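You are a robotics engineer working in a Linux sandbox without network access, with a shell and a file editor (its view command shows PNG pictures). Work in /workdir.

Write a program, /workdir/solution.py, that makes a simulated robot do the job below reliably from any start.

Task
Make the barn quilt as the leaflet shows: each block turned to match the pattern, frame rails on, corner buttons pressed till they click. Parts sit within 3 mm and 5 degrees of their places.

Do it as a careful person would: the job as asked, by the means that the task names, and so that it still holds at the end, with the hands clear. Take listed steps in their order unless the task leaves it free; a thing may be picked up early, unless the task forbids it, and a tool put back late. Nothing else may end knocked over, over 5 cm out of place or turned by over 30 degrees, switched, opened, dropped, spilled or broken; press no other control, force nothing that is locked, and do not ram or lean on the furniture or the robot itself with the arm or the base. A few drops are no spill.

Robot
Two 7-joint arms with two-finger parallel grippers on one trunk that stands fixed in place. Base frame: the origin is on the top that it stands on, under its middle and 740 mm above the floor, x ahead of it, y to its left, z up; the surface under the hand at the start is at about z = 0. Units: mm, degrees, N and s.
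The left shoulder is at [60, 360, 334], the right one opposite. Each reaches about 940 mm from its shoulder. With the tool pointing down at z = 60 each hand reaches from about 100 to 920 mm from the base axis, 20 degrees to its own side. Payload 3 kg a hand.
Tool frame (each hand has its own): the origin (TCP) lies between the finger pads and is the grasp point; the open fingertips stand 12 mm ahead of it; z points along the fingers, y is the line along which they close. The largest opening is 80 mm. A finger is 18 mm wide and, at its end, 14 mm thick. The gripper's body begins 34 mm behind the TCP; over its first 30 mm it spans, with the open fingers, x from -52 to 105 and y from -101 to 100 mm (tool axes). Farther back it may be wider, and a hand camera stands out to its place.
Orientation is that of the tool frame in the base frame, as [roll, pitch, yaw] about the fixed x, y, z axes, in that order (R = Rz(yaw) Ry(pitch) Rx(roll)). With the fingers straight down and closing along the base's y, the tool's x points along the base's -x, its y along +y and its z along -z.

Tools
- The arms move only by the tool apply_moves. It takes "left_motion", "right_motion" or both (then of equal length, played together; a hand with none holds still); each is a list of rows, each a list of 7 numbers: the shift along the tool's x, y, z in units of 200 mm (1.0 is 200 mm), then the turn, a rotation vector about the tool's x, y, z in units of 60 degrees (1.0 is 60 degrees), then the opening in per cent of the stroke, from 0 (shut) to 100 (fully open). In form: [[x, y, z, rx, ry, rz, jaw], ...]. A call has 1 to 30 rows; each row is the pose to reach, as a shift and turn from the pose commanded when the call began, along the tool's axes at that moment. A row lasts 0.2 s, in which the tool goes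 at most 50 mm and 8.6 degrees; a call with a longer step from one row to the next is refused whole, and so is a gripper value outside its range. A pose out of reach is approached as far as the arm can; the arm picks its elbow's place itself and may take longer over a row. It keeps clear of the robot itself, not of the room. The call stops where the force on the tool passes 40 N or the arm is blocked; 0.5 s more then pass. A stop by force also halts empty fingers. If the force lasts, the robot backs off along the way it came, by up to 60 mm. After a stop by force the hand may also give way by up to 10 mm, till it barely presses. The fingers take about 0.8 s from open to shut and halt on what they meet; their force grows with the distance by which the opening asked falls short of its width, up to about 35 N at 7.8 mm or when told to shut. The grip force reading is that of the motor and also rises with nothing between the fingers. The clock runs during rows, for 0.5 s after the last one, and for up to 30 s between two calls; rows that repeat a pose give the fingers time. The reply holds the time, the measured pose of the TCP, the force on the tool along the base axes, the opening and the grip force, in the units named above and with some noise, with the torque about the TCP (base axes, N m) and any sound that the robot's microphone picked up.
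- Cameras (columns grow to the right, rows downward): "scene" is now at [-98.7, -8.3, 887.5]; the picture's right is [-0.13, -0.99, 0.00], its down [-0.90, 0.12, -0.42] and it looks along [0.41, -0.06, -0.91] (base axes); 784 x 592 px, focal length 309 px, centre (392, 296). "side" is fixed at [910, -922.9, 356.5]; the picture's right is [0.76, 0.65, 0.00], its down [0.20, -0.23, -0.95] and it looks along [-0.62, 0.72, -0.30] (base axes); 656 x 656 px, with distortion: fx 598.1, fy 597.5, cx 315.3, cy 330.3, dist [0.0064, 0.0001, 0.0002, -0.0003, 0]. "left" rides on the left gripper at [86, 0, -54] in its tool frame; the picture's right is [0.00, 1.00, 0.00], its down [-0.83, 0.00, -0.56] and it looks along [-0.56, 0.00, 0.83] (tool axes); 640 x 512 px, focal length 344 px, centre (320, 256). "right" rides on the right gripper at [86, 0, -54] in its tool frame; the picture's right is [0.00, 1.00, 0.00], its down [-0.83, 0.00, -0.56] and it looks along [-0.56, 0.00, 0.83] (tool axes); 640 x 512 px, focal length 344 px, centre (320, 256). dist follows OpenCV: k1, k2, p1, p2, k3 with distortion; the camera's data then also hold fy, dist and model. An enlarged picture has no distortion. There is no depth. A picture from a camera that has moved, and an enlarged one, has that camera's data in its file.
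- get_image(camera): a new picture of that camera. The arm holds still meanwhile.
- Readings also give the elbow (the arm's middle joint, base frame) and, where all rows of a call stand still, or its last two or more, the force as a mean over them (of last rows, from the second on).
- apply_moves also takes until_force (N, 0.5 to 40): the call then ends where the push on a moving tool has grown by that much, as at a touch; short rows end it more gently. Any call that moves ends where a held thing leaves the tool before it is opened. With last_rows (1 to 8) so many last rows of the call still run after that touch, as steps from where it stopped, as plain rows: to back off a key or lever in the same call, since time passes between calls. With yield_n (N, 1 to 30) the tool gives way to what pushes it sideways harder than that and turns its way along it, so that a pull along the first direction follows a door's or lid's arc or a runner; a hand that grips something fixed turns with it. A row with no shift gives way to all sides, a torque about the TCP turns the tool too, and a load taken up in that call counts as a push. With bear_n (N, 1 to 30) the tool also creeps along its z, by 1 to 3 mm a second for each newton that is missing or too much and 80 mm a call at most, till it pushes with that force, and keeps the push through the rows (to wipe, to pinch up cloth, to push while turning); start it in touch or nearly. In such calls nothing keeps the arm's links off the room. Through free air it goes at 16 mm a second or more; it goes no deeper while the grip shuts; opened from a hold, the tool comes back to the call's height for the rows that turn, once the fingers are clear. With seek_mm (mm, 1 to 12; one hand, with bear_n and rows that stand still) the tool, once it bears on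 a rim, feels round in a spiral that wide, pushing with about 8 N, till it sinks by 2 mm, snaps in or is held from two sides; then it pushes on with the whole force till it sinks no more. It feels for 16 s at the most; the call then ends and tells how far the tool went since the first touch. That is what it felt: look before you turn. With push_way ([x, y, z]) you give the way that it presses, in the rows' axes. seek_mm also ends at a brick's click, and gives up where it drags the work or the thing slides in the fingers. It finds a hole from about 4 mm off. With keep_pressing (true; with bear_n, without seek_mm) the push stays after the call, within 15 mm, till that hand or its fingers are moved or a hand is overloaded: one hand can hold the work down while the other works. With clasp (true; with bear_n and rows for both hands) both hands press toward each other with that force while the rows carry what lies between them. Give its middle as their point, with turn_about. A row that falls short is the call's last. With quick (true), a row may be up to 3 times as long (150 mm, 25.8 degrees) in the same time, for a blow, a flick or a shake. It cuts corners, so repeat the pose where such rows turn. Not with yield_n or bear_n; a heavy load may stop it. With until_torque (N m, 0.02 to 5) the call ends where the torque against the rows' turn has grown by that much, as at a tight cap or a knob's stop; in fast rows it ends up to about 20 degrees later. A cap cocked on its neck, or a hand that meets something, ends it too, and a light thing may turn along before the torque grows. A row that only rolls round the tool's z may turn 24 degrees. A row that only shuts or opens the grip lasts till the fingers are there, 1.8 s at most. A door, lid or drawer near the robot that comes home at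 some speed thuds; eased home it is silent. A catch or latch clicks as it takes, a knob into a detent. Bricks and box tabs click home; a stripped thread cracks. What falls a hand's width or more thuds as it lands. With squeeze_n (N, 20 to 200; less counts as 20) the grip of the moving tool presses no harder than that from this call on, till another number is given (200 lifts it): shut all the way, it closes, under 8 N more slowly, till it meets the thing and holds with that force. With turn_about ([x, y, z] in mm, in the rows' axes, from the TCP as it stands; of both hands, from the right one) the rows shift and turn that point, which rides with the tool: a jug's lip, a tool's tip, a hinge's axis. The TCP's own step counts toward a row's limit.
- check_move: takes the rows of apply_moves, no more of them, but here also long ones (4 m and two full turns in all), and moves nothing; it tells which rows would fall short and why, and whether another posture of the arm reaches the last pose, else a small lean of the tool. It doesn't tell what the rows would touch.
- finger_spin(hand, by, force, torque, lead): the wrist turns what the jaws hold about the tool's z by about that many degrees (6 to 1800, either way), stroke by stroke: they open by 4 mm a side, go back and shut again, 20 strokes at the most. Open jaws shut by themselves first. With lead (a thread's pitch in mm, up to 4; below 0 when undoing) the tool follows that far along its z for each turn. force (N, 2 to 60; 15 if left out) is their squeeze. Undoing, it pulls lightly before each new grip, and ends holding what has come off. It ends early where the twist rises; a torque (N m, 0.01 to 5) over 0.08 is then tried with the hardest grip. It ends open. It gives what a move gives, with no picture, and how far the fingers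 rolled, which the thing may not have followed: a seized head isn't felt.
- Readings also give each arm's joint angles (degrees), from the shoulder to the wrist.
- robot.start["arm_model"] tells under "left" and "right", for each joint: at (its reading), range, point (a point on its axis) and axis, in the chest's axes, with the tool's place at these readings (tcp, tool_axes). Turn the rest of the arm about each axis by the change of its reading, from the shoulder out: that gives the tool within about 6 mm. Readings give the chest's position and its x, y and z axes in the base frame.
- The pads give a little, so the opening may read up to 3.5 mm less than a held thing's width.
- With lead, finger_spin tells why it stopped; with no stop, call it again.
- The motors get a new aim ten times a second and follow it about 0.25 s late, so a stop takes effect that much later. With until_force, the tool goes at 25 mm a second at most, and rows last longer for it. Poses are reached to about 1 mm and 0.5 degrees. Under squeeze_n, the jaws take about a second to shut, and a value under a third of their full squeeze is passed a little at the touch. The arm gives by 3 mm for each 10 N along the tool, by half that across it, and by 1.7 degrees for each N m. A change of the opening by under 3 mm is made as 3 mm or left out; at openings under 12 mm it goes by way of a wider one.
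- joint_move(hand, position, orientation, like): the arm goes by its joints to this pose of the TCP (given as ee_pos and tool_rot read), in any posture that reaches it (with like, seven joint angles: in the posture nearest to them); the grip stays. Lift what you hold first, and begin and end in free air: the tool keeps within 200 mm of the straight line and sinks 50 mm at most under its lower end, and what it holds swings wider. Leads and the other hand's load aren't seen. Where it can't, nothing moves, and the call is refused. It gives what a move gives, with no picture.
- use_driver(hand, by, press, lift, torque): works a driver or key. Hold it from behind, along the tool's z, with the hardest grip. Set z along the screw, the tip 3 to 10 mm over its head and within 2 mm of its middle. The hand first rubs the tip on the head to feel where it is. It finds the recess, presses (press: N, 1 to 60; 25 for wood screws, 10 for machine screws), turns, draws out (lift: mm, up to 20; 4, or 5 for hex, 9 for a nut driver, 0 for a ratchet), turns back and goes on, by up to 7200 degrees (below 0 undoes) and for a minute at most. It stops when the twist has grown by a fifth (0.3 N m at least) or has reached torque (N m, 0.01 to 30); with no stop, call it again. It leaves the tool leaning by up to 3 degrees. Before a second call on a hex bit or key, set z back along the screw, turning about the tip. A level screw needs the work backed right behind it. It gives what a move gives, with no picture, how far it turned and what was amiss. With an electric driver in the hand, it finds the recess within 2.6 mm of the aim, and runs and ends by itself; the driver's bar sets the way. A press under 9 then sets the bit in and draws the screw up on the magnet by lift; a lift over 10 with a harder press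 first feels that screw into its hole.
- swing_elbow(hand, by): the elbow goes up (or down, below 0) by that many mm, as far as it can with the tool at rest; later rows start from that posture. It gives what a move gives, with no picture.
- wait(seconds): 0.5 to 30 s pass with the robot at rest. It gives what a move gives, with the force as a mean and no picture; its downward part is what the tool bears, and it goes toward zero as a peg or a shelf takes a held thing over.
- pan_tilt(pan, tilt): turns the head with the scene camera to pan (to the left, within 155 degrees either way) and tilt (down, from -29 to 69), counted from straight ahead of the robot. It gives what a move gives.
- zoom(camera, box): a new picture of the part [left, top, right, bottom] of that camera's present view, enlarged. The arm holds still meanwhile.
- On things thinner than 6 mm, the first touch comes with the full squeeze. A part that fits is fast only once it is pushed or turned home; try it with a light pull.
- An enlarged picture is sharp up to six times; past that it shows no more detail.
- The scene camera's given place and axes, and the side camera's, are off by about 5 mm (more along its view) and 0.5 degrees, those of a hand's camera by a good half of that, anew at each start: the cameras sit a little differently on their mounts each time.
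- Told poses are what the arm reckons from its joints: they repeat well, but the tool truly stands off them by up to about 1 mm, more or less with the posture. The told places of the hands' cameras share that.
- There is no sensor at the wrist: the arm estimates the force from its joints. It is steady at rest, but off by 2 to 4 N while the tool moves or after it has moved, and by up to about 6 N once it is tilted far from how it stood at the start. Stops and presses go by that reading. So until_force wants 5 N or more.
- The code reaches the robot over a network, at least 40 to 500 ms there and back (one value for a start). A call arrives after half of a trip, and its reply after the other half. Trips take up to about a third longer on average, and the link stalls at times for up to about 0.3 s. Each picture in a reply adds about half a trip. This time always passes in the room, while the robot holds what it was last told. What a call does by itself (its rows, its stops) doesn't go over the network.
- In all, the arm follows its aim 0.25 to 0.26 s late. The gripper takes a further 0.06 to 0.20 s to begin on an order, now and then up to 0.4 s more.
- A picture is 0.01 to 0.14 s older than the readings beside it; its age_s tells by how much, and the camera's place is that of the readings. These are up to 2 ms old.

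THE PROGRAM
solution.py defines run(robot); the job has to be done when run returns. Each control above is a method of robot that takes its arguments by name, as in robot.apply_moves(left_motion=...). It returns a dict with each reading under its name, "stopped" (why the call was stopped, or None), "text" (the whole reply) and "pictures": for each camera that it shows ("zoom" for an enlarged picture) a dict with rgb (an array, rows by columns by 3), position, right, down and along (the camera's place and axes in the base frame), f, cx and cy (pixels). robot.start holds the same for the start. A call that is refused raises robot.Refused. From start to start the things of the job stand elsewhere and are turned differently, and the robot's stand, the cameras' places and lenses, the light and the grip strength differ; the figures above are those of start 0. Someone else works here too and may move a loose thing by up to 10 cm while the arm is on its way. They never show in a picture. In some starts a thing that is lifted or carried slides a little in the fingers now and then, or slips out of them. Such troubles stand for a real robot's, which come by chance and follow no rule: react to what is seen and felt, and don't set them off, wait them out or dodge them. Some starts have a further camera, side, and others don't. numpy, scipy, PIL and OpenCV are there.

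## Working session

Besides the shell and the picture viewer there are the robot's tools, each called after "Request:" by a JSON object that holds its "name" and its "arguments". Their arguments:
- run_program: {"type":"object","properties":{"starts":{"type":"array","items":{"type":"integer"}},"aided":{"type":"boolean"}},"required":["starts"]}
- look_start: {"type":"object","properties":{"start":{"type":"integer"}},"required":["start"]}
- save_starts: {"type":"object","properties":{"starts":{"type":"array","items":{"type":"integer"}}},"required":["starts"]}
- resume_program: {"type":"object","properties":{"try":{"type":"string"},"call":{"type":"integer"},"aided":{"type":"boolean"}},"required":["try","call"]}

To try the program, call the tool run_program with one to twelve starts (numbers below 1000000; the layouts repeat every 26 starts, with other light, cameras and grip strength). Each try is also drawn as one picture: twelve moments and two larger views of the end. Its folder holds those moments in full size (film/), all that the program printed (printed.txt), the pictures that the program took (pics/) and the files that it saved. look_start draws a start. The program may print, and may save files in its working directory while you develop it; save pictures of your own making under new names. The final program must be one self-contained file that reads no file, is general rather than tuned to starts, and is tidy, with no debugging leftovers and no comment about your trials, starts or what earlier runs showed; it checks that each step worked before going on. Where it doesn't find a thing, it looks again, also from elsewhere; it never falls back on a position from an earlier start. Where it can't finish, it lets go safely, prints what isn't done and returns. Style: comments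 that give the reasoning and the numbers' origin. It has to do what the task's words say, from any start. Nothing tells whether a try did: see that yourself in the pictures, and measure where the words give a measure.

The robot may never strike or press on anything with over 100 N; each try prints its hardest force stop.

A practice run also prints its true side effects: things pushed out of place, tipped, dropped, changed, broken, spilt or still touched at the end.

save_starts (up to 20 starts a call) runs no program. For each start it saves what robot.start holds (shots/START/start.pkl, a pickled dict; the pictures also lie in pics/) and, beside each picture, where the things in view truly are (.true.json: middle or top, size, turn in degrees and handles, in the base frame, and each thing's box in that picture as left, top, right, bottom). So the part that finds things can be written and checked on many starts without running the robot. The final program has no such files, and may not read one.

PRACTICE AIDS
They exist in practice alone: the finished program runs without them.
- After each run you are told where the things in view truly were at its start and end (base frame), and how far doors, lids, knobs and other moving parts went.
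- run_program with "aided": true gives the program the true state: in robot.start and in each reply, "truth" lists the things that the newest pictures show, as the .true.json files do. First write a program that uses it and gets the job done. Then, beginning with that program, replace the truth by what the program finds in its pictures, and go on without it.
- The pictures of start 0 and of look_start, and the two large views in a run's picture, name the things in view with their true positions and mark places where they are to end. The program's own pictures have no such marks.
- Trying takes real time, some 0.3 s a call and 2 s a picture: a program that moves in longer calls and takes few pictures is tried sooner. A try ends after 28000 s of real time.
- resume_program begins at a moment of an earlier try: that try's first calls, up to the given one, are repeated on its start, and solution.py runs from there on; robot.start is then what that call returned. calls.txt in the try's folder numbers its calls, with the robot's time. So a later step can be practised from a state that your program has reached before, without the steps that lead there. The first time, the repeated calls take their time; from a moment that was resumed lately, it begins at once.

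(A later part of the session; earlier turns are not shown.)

```bash
cd /workdir; ls; ls dev runs; cat dev/base0.py; cat dev/kin0.py; cat dev/sph0.py; cat dev/lay.py; cat dev/mont.py
```

```text
dev
pics
runs
shots
solution.py
start0
dev:
a.png
b.png
base0.py
kin0.py
lay.py
m0.png
m1.png
m2.png
m3.png
mast.py
mont.py
sph0.py

runs:
003_start3
004_start3
005_start0
006_start3
007_start3
008_start0
008_start1
008_start10
008_start11
008_start12
008_start2
008_start4
008_start5
008_start6
008_start7
008_start8
008_start9
import numpy as np, cv2, pickle, time
from scipy.spatial.transform import Rotation as Rot
def pose(p,R):
    T=np.eye(4);T[:3,:3]=R;T[:3,3]=p;return T
def down(yaw,tilt=0,roll=0):
    return (Rot.from_euler('z',yaw,degrees=True)*Rot.from_matrix(np.diag([-1.,1,-1]))*Rot.from_euler('yx',[tilt,roll],degrees=True)).as_matrix()
def tp(r,h): return pose(r[h+'_ee_pos'],Rot.from_euler('xyz',r[h+'_tool_rot'],degrees=True).as_matrix())
class X:
    def __init__(s,robot):
        s.robot=robot;s.r=robot.start;s.cmd={h:tp(s.r,h) for h in('left','right')};s.jaw={'left':100,'right':100};s.log=[]
    def rows(s,h,Ts,step=45,ang=8,jaw=None):
        T0=s.cmd[h];a=T0;out=[]
        if jaw is None: jaw=s.jaw[h]
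        for b in Ts:
            rv=Rot.from_matrix(a[:3,:3].T@b[:3,:3]).as_rotvec()
            n=int(max(1,np.ceil(np.linalg.norm(b[:3,3]-a[:3,3])/step),np.ceil(np.degrees(np.linalg.norm(rv))/ang)))
            for k in range(1,n+1):
                T=pose(a[:3,3]+(b[:3,3]-a[:3,3])*k/n,a[:3,:3]@Rot.from_rotvec(rv*k/n).as_matrix())
                D=np.linalg.inv(T0)@T
                out.append([*(D[:3,3]/200),*(Rot.from_matrix(D[:3,:3]).as_rotvec(degrees=True)/60),jaw])
            a=b
        return [[float(v) for v in r] for r in out]
    def go(s,h,*Ts,jaw=None,step=45,**kw):
        if jaw is not None: s.jaw[h]=jaw
        rows=s.rows(h,Ts,step=step)
        if len(rows)>30:
            r=rows[27];T=s.cmd[h]@pose(np.array(r[:3])*200,Rot.from_rotvec(np.array(r[3:6])*60,degrees=True).as_matrix())
            s.go(h,T,step=step);return s.go(h,Ts[-1],step=step,**kw)
        s.r=s.robot.apply_moves(**{h+'_motion':rows},**kw)
        s.cmd[h]=Ts[-1] if not s.r['stopped'] else tp(s.r,h)
        print(h,'go',np.round(Ts[-1][:3,3],1),'->',s.r[h+'_ee_pos'],s.r[h+'_tool_rot'],s.r[h+'_joint angles'],s.r[h+'_contact_force'],s.r[h+'_width'],s.r['stopped'],s.r['time_s'])
        return s.r
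    def check(s,h,*Ts):
        return s.robot.check_move(**{h+'_motion':s.rows(h,Ts,step=1e4,ang=90)})
    def jm(s,h,T,like=None):
        kw={} if like is None else {'like':[float(v) for v in like]}
        s.r=s.robot.joint_move(hand=h,position=[float(v) for v in T[:3,3]],orientation=[float(v) for v in Rot.from_matrix(T[:3,:3]).as_euler('xyz',degrees=True)],**kw)
        s.cmd[h]=T
        print(h,'jm',np.round(T[:3,3],1),'->',s.r[h+'_ee_pos'],s.r[h+'_tool_rot'],s.r[h+'_joint angles'],s.r['stopped'],s.r['time_s'])
        return s.r
    def snap(s,cam,name,box=None):
        r=s.robot.get_image(camera=cam) if box is None else s.robot.zoom(camera=cam,box=box)
        p=dict(r['pictures'][cam if box is None else 'zoom'])
        pickle.dump({'pic':p,'r':{k:v for k,v in s.r.items() if k!='pictures'},'truth':r.get('truth')},open(name+'.pkl','wb'))
        cv2.imwrite(name+'.png',p['rgb'][:,:,::-1]);return p
import numpy as np
SIDE={'left':1,'right':-1}
def to_p(h,q):
    q=np.radians(np.asarray(q,float)); s=-SIDE[h]
    return q*np.array([s,1,s,-1,s,-1,s])+np.radians([0,0,0,0,0,180,45])
DH=[(0,333,0),(0,0,-90),(0,316,90),(82.5,0,90),(-82.5,384,-90),(0,0,90),(88,0,90)]
def frames(h,q):
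    p=to_p(h,q);T=np.eye(4);T[:3,3]=[60,360*SIDE[h],1];out=[T]
    for (a,d,al),t in zip(DH,p):
        ca,sa=np.cos(np.radians(al)),np.sin(np.radians(al));c,s=np.cos(t),np.sin(t)
        T=T@np.array([[c,-s,0,a],[s*ca,c*ca,-sa,-d*sa],[s*sa,c*sa,ca,d*ca],[0,0,0,1]]);out.append(T)
    t=np.radians(135);c,s=np.cos(t),np.sin(t)
    out.append(T@np.array([[c,-s,0,0],[s,c,0,0],[0,0,1,207],[0,0,0,1]]))
    return out
if __name__=='__main__':
    import pickle
    from scipy.spatial.transform import Rotation as Rot
    for i in range(0,30,3):
        s=pickle.load(open(f'/workdir/shots/{i}/start.pkl','rb'))
        for h in SIDE:
            F=frames(h,s['arm_model'][h]['at']);R=Rot.from_euler('xyz',s[h+'_tool_rot'],degrees=True).as_matrix()
            print(i,h,np.round(F[-1][:3,3]-s[h+'_ee_pos'],2),np.round(Rot.from_matrix(F[-1][:3,:3].T@R).as_rotvec(degrees=True),2),np.round(F[4][:3,3]-s[h+'_elbow'],1))
import numpy as np,cv2,pickle,sys
sys.path.insert(0,'/workdir/dev')
from kin0 import *
SPH={0:[(0,0,25,73),(0,0,85,63),(0,0,130,57),(-80,35,30,66),(-80,-35,30,66),(-55,0,70,62)],
1:[(0,0,-170,56),(0,-10,-125,56),(0,-35,-80,56),(0,-62,-40,56),(0,-75,0,57),(0,-30,0,57)],
2:[(0,0,30,57),(0,0,75,57),(0,-40,62,56),(0,-80,35,56),(0,-125,10,56),(0,-170,0,56)],
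3:[(0,0,-100,56),(20,15,-65,56),(50,35,-35,56),(82.5,56,0,57),(82.5,25,0,57)],
4:[(0,0,25,57),(0,0,56,57),(-32,35,35,56),(-62,65,15,56),(-82.5,100,0,56)],
5:[(0,0,-230,56),(0,15,-190,52),(0,45,-150,42),(0,72,-110,34),(0,85,-70,34),(0,85,-35,38),(0,80,0,48),(0,40,0,46)],
6:[(0,0,10,48),(45,5,10,46),(88,35,0,48),(88,-10,0,46)],
7:[(0,0,78,46)],
8:[(0,y,z,31) for y in(-72,-36,0,36,72) for z in(-62,-92)]+[(92,0,-62,22),(70,0,-85,10),(50,0,-100,10),(-40,0,-62,20),(55,0,-122,24)]}
def spheres(h,q):
    F=frames(h,q);o=[]
    for k,L in SPH.items():
        L=np.array(L,float);o.append(np.c_[L[:,:3]@F[k][:3,:3].T+F[k][:3,3],L[:,3],np.full(len(L),k)])
    return np.vstack(o)
def proj(p,X):
    d=np.asarray(X,float)-p['position'];z=d@p['along']
    return np.stack([p['cx']+p['f']*(d@p['right'])/z,p['cy']+p['f']*(d@p['down'])/z],-1),z
def draw(p,r,sc=1):
    im=cv2.resize(p['rgb'][:,:,::-1].copy(),None,fx=sc,fy=sc)
    for h in SIDE:
        S=spheres(h,r[h+'_joint angles'])
        for s in S:
            d=s[:3]-p['position'];D=np.linalg.norm(d)
            if d@p['along']<s[3]+20: continue
            n=d/D;a=np.cross(n,[0,0,1.]);a/=np.linalg.norm(a);b=np.cross(n,a);t=np.linspace(0,6.283,30)[:,None]
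            uv,z=proj(p,s[:3]-n*s[3]**2/D+s[3]*np.sqrt(1-(s[3]/D)**2)*(np.cos(t)*a+np.sin(t)*b))
            cv2.polylines(im,[np.int32(uv*sc)],True,[(0,0,255),(0,255,0),(255,0,0)][int(s[4])%3],1)
    return im
if __name__=='__main__':
    ims=[]
    for i in map(int,sys.argv[1:]):
        s=pickle.load(open(f'/workdir/shots/{i}/start.pkl','rb'))
        print(i,s['pictures']['side']['position'])
        ims.append(draw(s['pictures']['side'],s))
    H=max(a.shape[0] for a in ims);W=max(a.shape[1] for a in ims)
    ims=[cv2.copyMakeBorder(a,0,H-a.shape[0],0,W-a.shape[1],0) for a in ims]
    cv2.imwrite('/workdir/dev/a.png',np.vstack([np.hstack(ims[k:k+3]) for k in range(0,len(ims),3)]))
import pickle,json,numpy as np,cv2
def things(i):
    s=pickle.load(open(f'/workdir/shots/{i}/start.pkl','rb'))
    th={}
    for c in s['pictures']:
        for t in json.load(open(f'/workdir/shots/{i}/pics/000_{c}.true.json'))['things']:
            th[(t['name'],tuple(t['centre']))]=t
    return list(th.values())
if __name__=='__main__':
    ims=[]
    k=0.33
    for i in range(26):
        im=np.full((290,390,3),255,np.uint8)
        P=lambda x,y:(int(170-y*k),int(250-x*k))
        for y in (360,-360):
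            cv2.circle(im,P(60,y),int(90*k),(150,150,150),-1); cv2.circle(im,P(60,y),int(271*k),(200,200,200),1);cv2.circle(im,P(60,y),int(790*k),(200,200,200),1)
        cv2.circle(im,P(0,0),int(50*k),(0,0,0),-1)
        out=[]
        for t in things(i):
            c=np.array(t['centre'][:2]);a=np.radians(t['yaw']);R=np.array([[np.cos(a),-np.sin(a)],[np.sin(a),np.cos(a)]])
            pts=[P(*(c+R@(np.array(t['size'][:2])/2*s))) for s in ([1,1],[1,-1],[-1,-1],[-1,1])]
            col={'q':(30,80,140),'y':(0,200,220),'b':(255,0,0),'r':(0,0,255),'g':(0,140,0),'w':(100,100,100)}[t['name'][0]]
            cv2.fillPoly(im,[np.array(pts)],col)
            if t['name'][0] in 'qg': out.append((t['name'][0],int(np.hypot(*(c-[60,-360]))),int(np.hypot(*(c-[60,360])))))
        print(i,out)
        cv2.putText(im,str(i),(5,20),0,0.7,(0,0,0),2); cv2.rectangle(im,(0,0),(389,289),(0,0,0))
        ims.append(im)
    while len(ims)%5: ims.append(ims[0]*0)
    cv2.imwrite('dev/a.png',np.vstack([np.hstack(ims[k:k+5]) for k in range(0,len(ims),5)]))
import sys,cv2,numpy as np
# usage: mont.py out cols scale files...
out,cols,sc=sys.argv[1],int(sys.argv[2]),float(sys.argv[3])
ims=[]
for f in sys.argv[4:]:
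    a=cv2.imread(f); a=cv2.resize(a,None,fx=sc,fy=sc,interpolation=cv2.INTER_AREA)
    cv2.putText(a,f.split('/')[-1][:-4],(4,14),0,0.5,(0,255,255),1);ims.append(a)
H=max(a.shape[0] for a in ims);W=max(a.shape[1] for a in ims)
ims=[cv2.copyMakeBorder(a,0,H-a.shape[0],0,W-a.shape[1],0) for a in ims]
while len(ims)%cols: ims.append(ims[0]*0)
cv2.imwrite(out,np.vstack([np.hstack(ims[k:k+cols]) for k in range(0,len(ims),cols)]))
```

```bash
cd /workdir; cat solution.py | tail -60; ls runs/005_start0 runs/008_start0; cat shots/0/pics/000_scene.true.json | head -c 3500
```

```text
                out.append([*(D[:3,3]/200),*(Rot.from_matrix(D[:3,:3]).as_rotvec(degrees=True)/60),jaw])
            a=b
        return [[float(v) for v in r] for r in out]
    def go(s,h,*Ts,jaw=None,step=45,**kw):
        if jaw is not None: s.jaw[h]=jaw
        rows=s.rows(h,Ts,step=step)
        if len(rows)>30:
            r=rows[27];T=s.cmd[h]@pose(np.array(r[:3])*200,Rot.from_rotvec(np.array(r[3:6])*60,degrees=True).as_matrix())
            s.go(h,T,step=step);return s.go(h,Ts[-1],step=step,**kw)
        s.r=s.robot.apply_moves(**{h+'_motion':rows},**kw)
        s.cmd[h]=Ts[-1] if not s.r['stopped'] else tp(s.r,h)
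        print(h,'go',np.round(Ts[-1][:3,3],1),'->',s.r[h+'_ee_pos'],s.r[h+'_tool_rot'],s.r[h+'_joint angles'],s.r[h+'_contact_force'],s.r[h+'_width'],s.r['stopped'],s.r['time_s'])
        return s.r
    def check(s,h,*Ts):
        return s.robot.check_move(**{h+'_motion':s.rows(h,Ts,step=1e4,ang=90)})
    def jm(s,h,T,like=None):
        kw={} if like is None else {'like':[float(v) for v in like]}
        s.r=s.robot.joint_move(hand=h,position=[float(v) for v in T[:3,3]],orientation=[float(v) for v in Rot.from_matrix(T[:3,:3]).as_euler('xyz',degrees=True)],**kw)
        s.cmd[h]=T
        print(h,'jm',np.round(T[:3,3],1),'->',s.r[h+'_ee_pos'],s.r[h+'_tool_rot'],s.r[h+'_joint angles'],s.r['stopped'],s.r['time_s'])
        return s.r
    def snap(s,cam,name,box=None):
        r=s.robot.get_image(camera=cam) if box is None else s.robot.zoom(camera=cam,box=box)
        p=dict(r['pictures'][cam if box is None else 'zoom'])
        pickle.dump({'pic':p,'r':{k:v for k,v in s.r.items() if k!='pictures'},'truth':r.get('truth')},open(name+'.pkl','wb'))
        cv2.imwrite(name+'.png',p['rgb'][:,:,::-1]);return p
import numpy as np
SIDE={'left':1,'right':-1}
def to_p(h,q):
    q=np.radians(np.asarray(q,float)); s=-SIDE[h]
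    return q*np.array([s,1,s,-1,s,-1,s])+np.radians([0,0,0,0,0,180,45])
DH=[(0,333,0),(0,0,-90),(0,316,90),(82.5,0,90),(-82.5,384,-90),(0,0,90),(88,0,90)]
def frames(h,q):
    p=to_p(h,q);T=np.eye(4);T[:3,3]=[60,360*SIDE[h],1];out=[T]
    for (a,d,al),t in zip(DH,p):
        ca,sa=np.cos(np.radians(al)),np.sin(np.radians(al));c,s=np.cos(t),np.sin(t)
        T=T@np.array([[c,-s,0,a],[s*ca,c*ca,-sa,-d*sa],[s*sa,c*sa,ca,d*ca],[0,0,0,1]]);out.append(T)
    t=np.radians(135);c,s=np.cos(t),np.sin(t)
    out.append(T@np.array([[c,-s,0,0],[s,c,0,0],[0,0,1,207],[0,0,0,1]]))
    return out
def run(robot):
    x=X(robot);t0=time.time();print(t0)
    def jq(h,q):
        try: x.jm(h,frames(h,q)[-1],q)
        except robot.Refused as e: print('refused',q,e)
    x.snap('scene','first')
    T=x.cmd['left'].copy();T[2,3]=380
    x.go('left',T,pose([400,180,400],down(-25)))
    jq('left',[25,-55,0,150,0,85,25])
    T=x.cmd['right'].copy();T[2,3]=380
    x.go('right',T)
    for q in ([-60,-30,0,140,0,70,-45],[-140,-30,0,140,0,70,-45]): jq('right',q)
    x.r=robot.pan_tilt(pan=-15,tilt=66)
    p=x.snap('scene','full')
    def box(c,w):
        d=np.array([*c,0])-p['position'];z=d@p['along'];u=p['cx']+p['f']*(d@p['right'])/z;v=p['cy']+p['f']*(d@p['down'])/z;w=w*p['f']/z
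        return [int(u-w),int(v-w*.755),int(u+w),int(v+w*.755)]
    x.snap('scene','zl',box((260,30),380))
    x.snap('scene','zr',box((370,-380),380))
    print(time.time(),time.time()-t0)
runs/005_start0:
block_full.pkl
block_full.png
block_grip.pkl
block_grip.png
block_held.pkl
block_held.png
block_held2.pkl
block_held2.png
block_near.pkl
block_near.png
block_over.pkl
block_over.png
block_under.pkl
block_under.png
board0.pkl
board0.png
board1.pkl
board1.png
board2.pkl
board2.png
board3.pkl
board3.png
board4.pkl
board4.png
boardz0.pkl
boardz0.png
boardz1.pkl
boardz1.png
button_full.pkl
button_full.png
button_grip.pkl
button_grip.png
button_held.pkl
button_held.png
button_held2.pkl
button_held2.png
button_near.pkl
button_near.png
button_over.pkl
button_over.png
button_under.pkl
button_under.png
calls.txt
film
film.png
pics
printed.txt
rail_full.pkl
rail_full.png
rail_grip.pkl
rail_grip.png
rail_held.pkl
rail_held.png
rail_held2.pkl
rail_held2.png
rail_near.pkl
rail_near.png
rail_over.pkl
rail_over.png
rail_under.pkl
rail_under.png
rail_under2.pkl
rail_under2.png
solution.py

runs/008_start0:
calls.txt
film
film.png
first.pkl
first.png
full.pkl
full.png
pics
printed.txt
solution.py
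zl.pkl
zl.png
zr.pkl
zr.png
{"time_s": 0.0, "things": [{"name": "quilt backing board", "centre": [338.0, -248.0, 14.0], "size": [200.0, 200.0, 28.0], "yaw": -35.0, "tilt": 0, "foot_top_z": [0.0, 28.0], "box": [407, 243, 489, 319]}, {"name": "yellow block", "centre": [171.0, -59.0, 10.0], "size": [49.0, 49.0, 20.0], "yaw": -43.0, "tilt": 0, "foot_top_z": [0.0, 20.0], "box": [386, 324, 409, 347]}, {"name": "blue striped block", "centre": [154.0, -164.0, 10.0], "size": [49.0, 49.0, 20.0], "yaw": 79.0, "tilt": 0, "foot_top_z": [0.0, 20.0], "box": [425, 327, 443, 346]}, {"name": "blue striped block", "centre": [98.0, 26.0, 10.0], "size": [49.0, 49.0, 20.0], "yaw": -53.0, "tilt": 0, "foot_top_z": [0.0, 20.0], "box": [359, 351, 383, 376]}, {"name": "blue striped block", "centre": [227.0, 41.0, 10.0], "size": [49.0, 49.0, 20.0], "yaw": 130.0, "tilt": 0, "foot_top_z": [0.0, 20.0], "box": [351, 310, 374, 334]}, {"name": "blue striped block", "centre": [35.0, -182.0, 10.0], "size": [49.0, 49.0, 20.0], "yaw": -131.0, "tilt": 0, "foot_top_z": [0.0, 20.0], "box": [436, 364, 461, 389]}, {"name": "red triangle block", "centre": [186.0, 136.0, 10.0], "size": [49.0, 49.0, 20.0], "yaw": 135.0, "tilt": 0, "foot_top_z": [0.0, 20.0], "box": [319, 327, 343, 351]}, {"name": "red triangle block", "centre": [92.0, -100.0, 10.0], "size": [49.0, 49.0, 20.0], "yaw": -58.0, "tilt": 0, "foot_top_z": [0.0, 20.0], "box": [404, 347, 428, 372]}, {"name": "red triangle block", "centre": [253.0, -95.0, 10.0], "size": [49.0, 49.0, 20.0], "yaw": -133.0, "tilt": 0, "foot_top_z": [0.0, 20.0], "box": [395, 297, 417, 320]}, {"name": "red triangle block", "centre": [311.0, -40.0, 10.0], "size": [49.0, 49.0, 20.0], "yaw": 36.0, "tilt": 0, "foot_top_z": [0.0, 20.0], "box": [375, 283, 397, 305]}, {"name": "green frame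 rail", "centre": [456.0, -373.0, 10.0], "size": [149.0, 24.0, 20.0], "yaw": 47.0, "tilt": 0, "foot_top_z": [0.0, 20.0], "box": [457, 229, 500, 258]}, {"name": "green frame rail", "centre": [481.0, -415.0, 10.0], "size": [149.0, 24.0, 20.0], "yaw": 48.0, "tilt": 0, "foot_top_z": [0.0, 20.0], "box": [467, 222, 511, 250]}, {"name": "green frame rail", "centre": [520.0, -467.0, 10.0], "size": [149.0, 24.0, 20.0], "yaw": 39.0, "tilt": 0, "foot_top_z": [0.0, 20.0], "box": [480, 210, 520, 241]}, {"name": "green frame rail", "centre": [585.0, -511.0, 10.0], "size": [149.0, 24.0, 20.0], "yaw": 67.0, "tilt": 0, "foot_top_z": [0.0, 20.0], "box": [485, 201, 529, 218]}, {"name": "white corner button", "centre": [525.0, -229.0, 16.0], "size": [24.0, 24.0, 31.0], "yaw": -39.0, "tilt": 0, "foot_top_z": [0.0, 31.0], "box": [429, 225, 437, 236]}, {"name": "white corner button", "centre": [577.0, -311.0, 16.0], "size": [24.0, 24.0, 31.0], "yaw": -40.0, "tilt": 0, "foot_top_z": [0.0, 31.0], "box": [449, 211, 457, 221]}]}
```

```bash
cd /workdir; python dev/mont.py dev/a.png 3 0.8 runs/008_start{0,2,4}/full.png runs/008_start{0,2,4}/zl.png runs/008_start{0,2,4}/zr.png; for i in 0 1 2 4 5 6 7 8 9 10 11 12; do grep -c refused runs/008_start$i/printed.txt; done
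```

```text
0
0
0
0
0
0
0
0
0
0
0
0
```

View /workdir/dev/a.png

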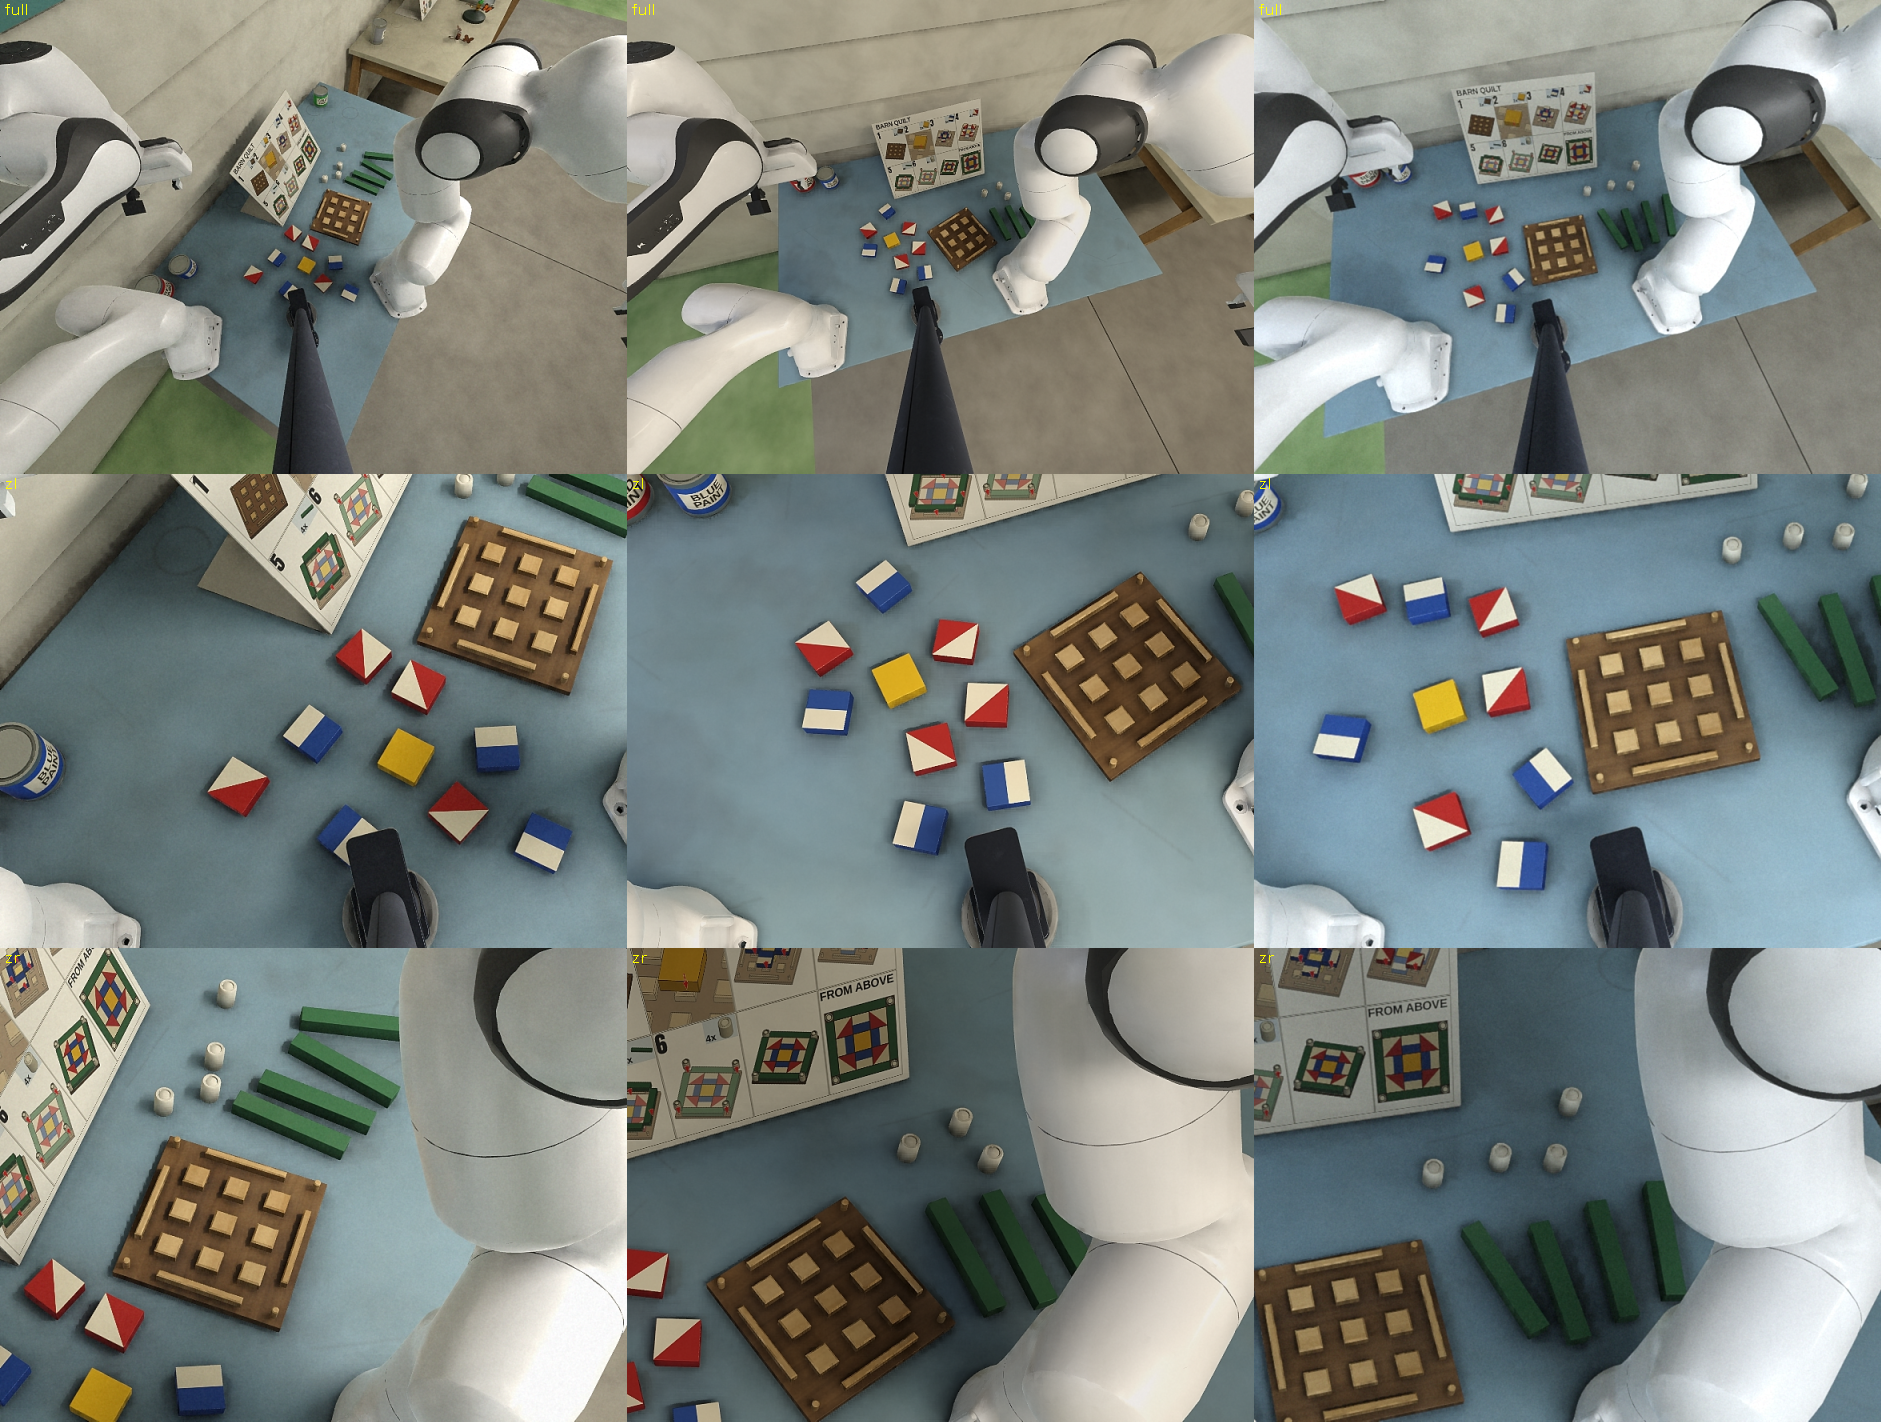

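```bash
cd /workdir; python dev/lay.py >/dev/null; python dev/mont.py dev/b.png 4 0.72 runs/005_start0/{board0,board1,boardz0,boardz1,block_near,block_grip,block_held,block_held2,rail_near,rail_held,button_near,button_held}.png
```

```text
(no output)
```

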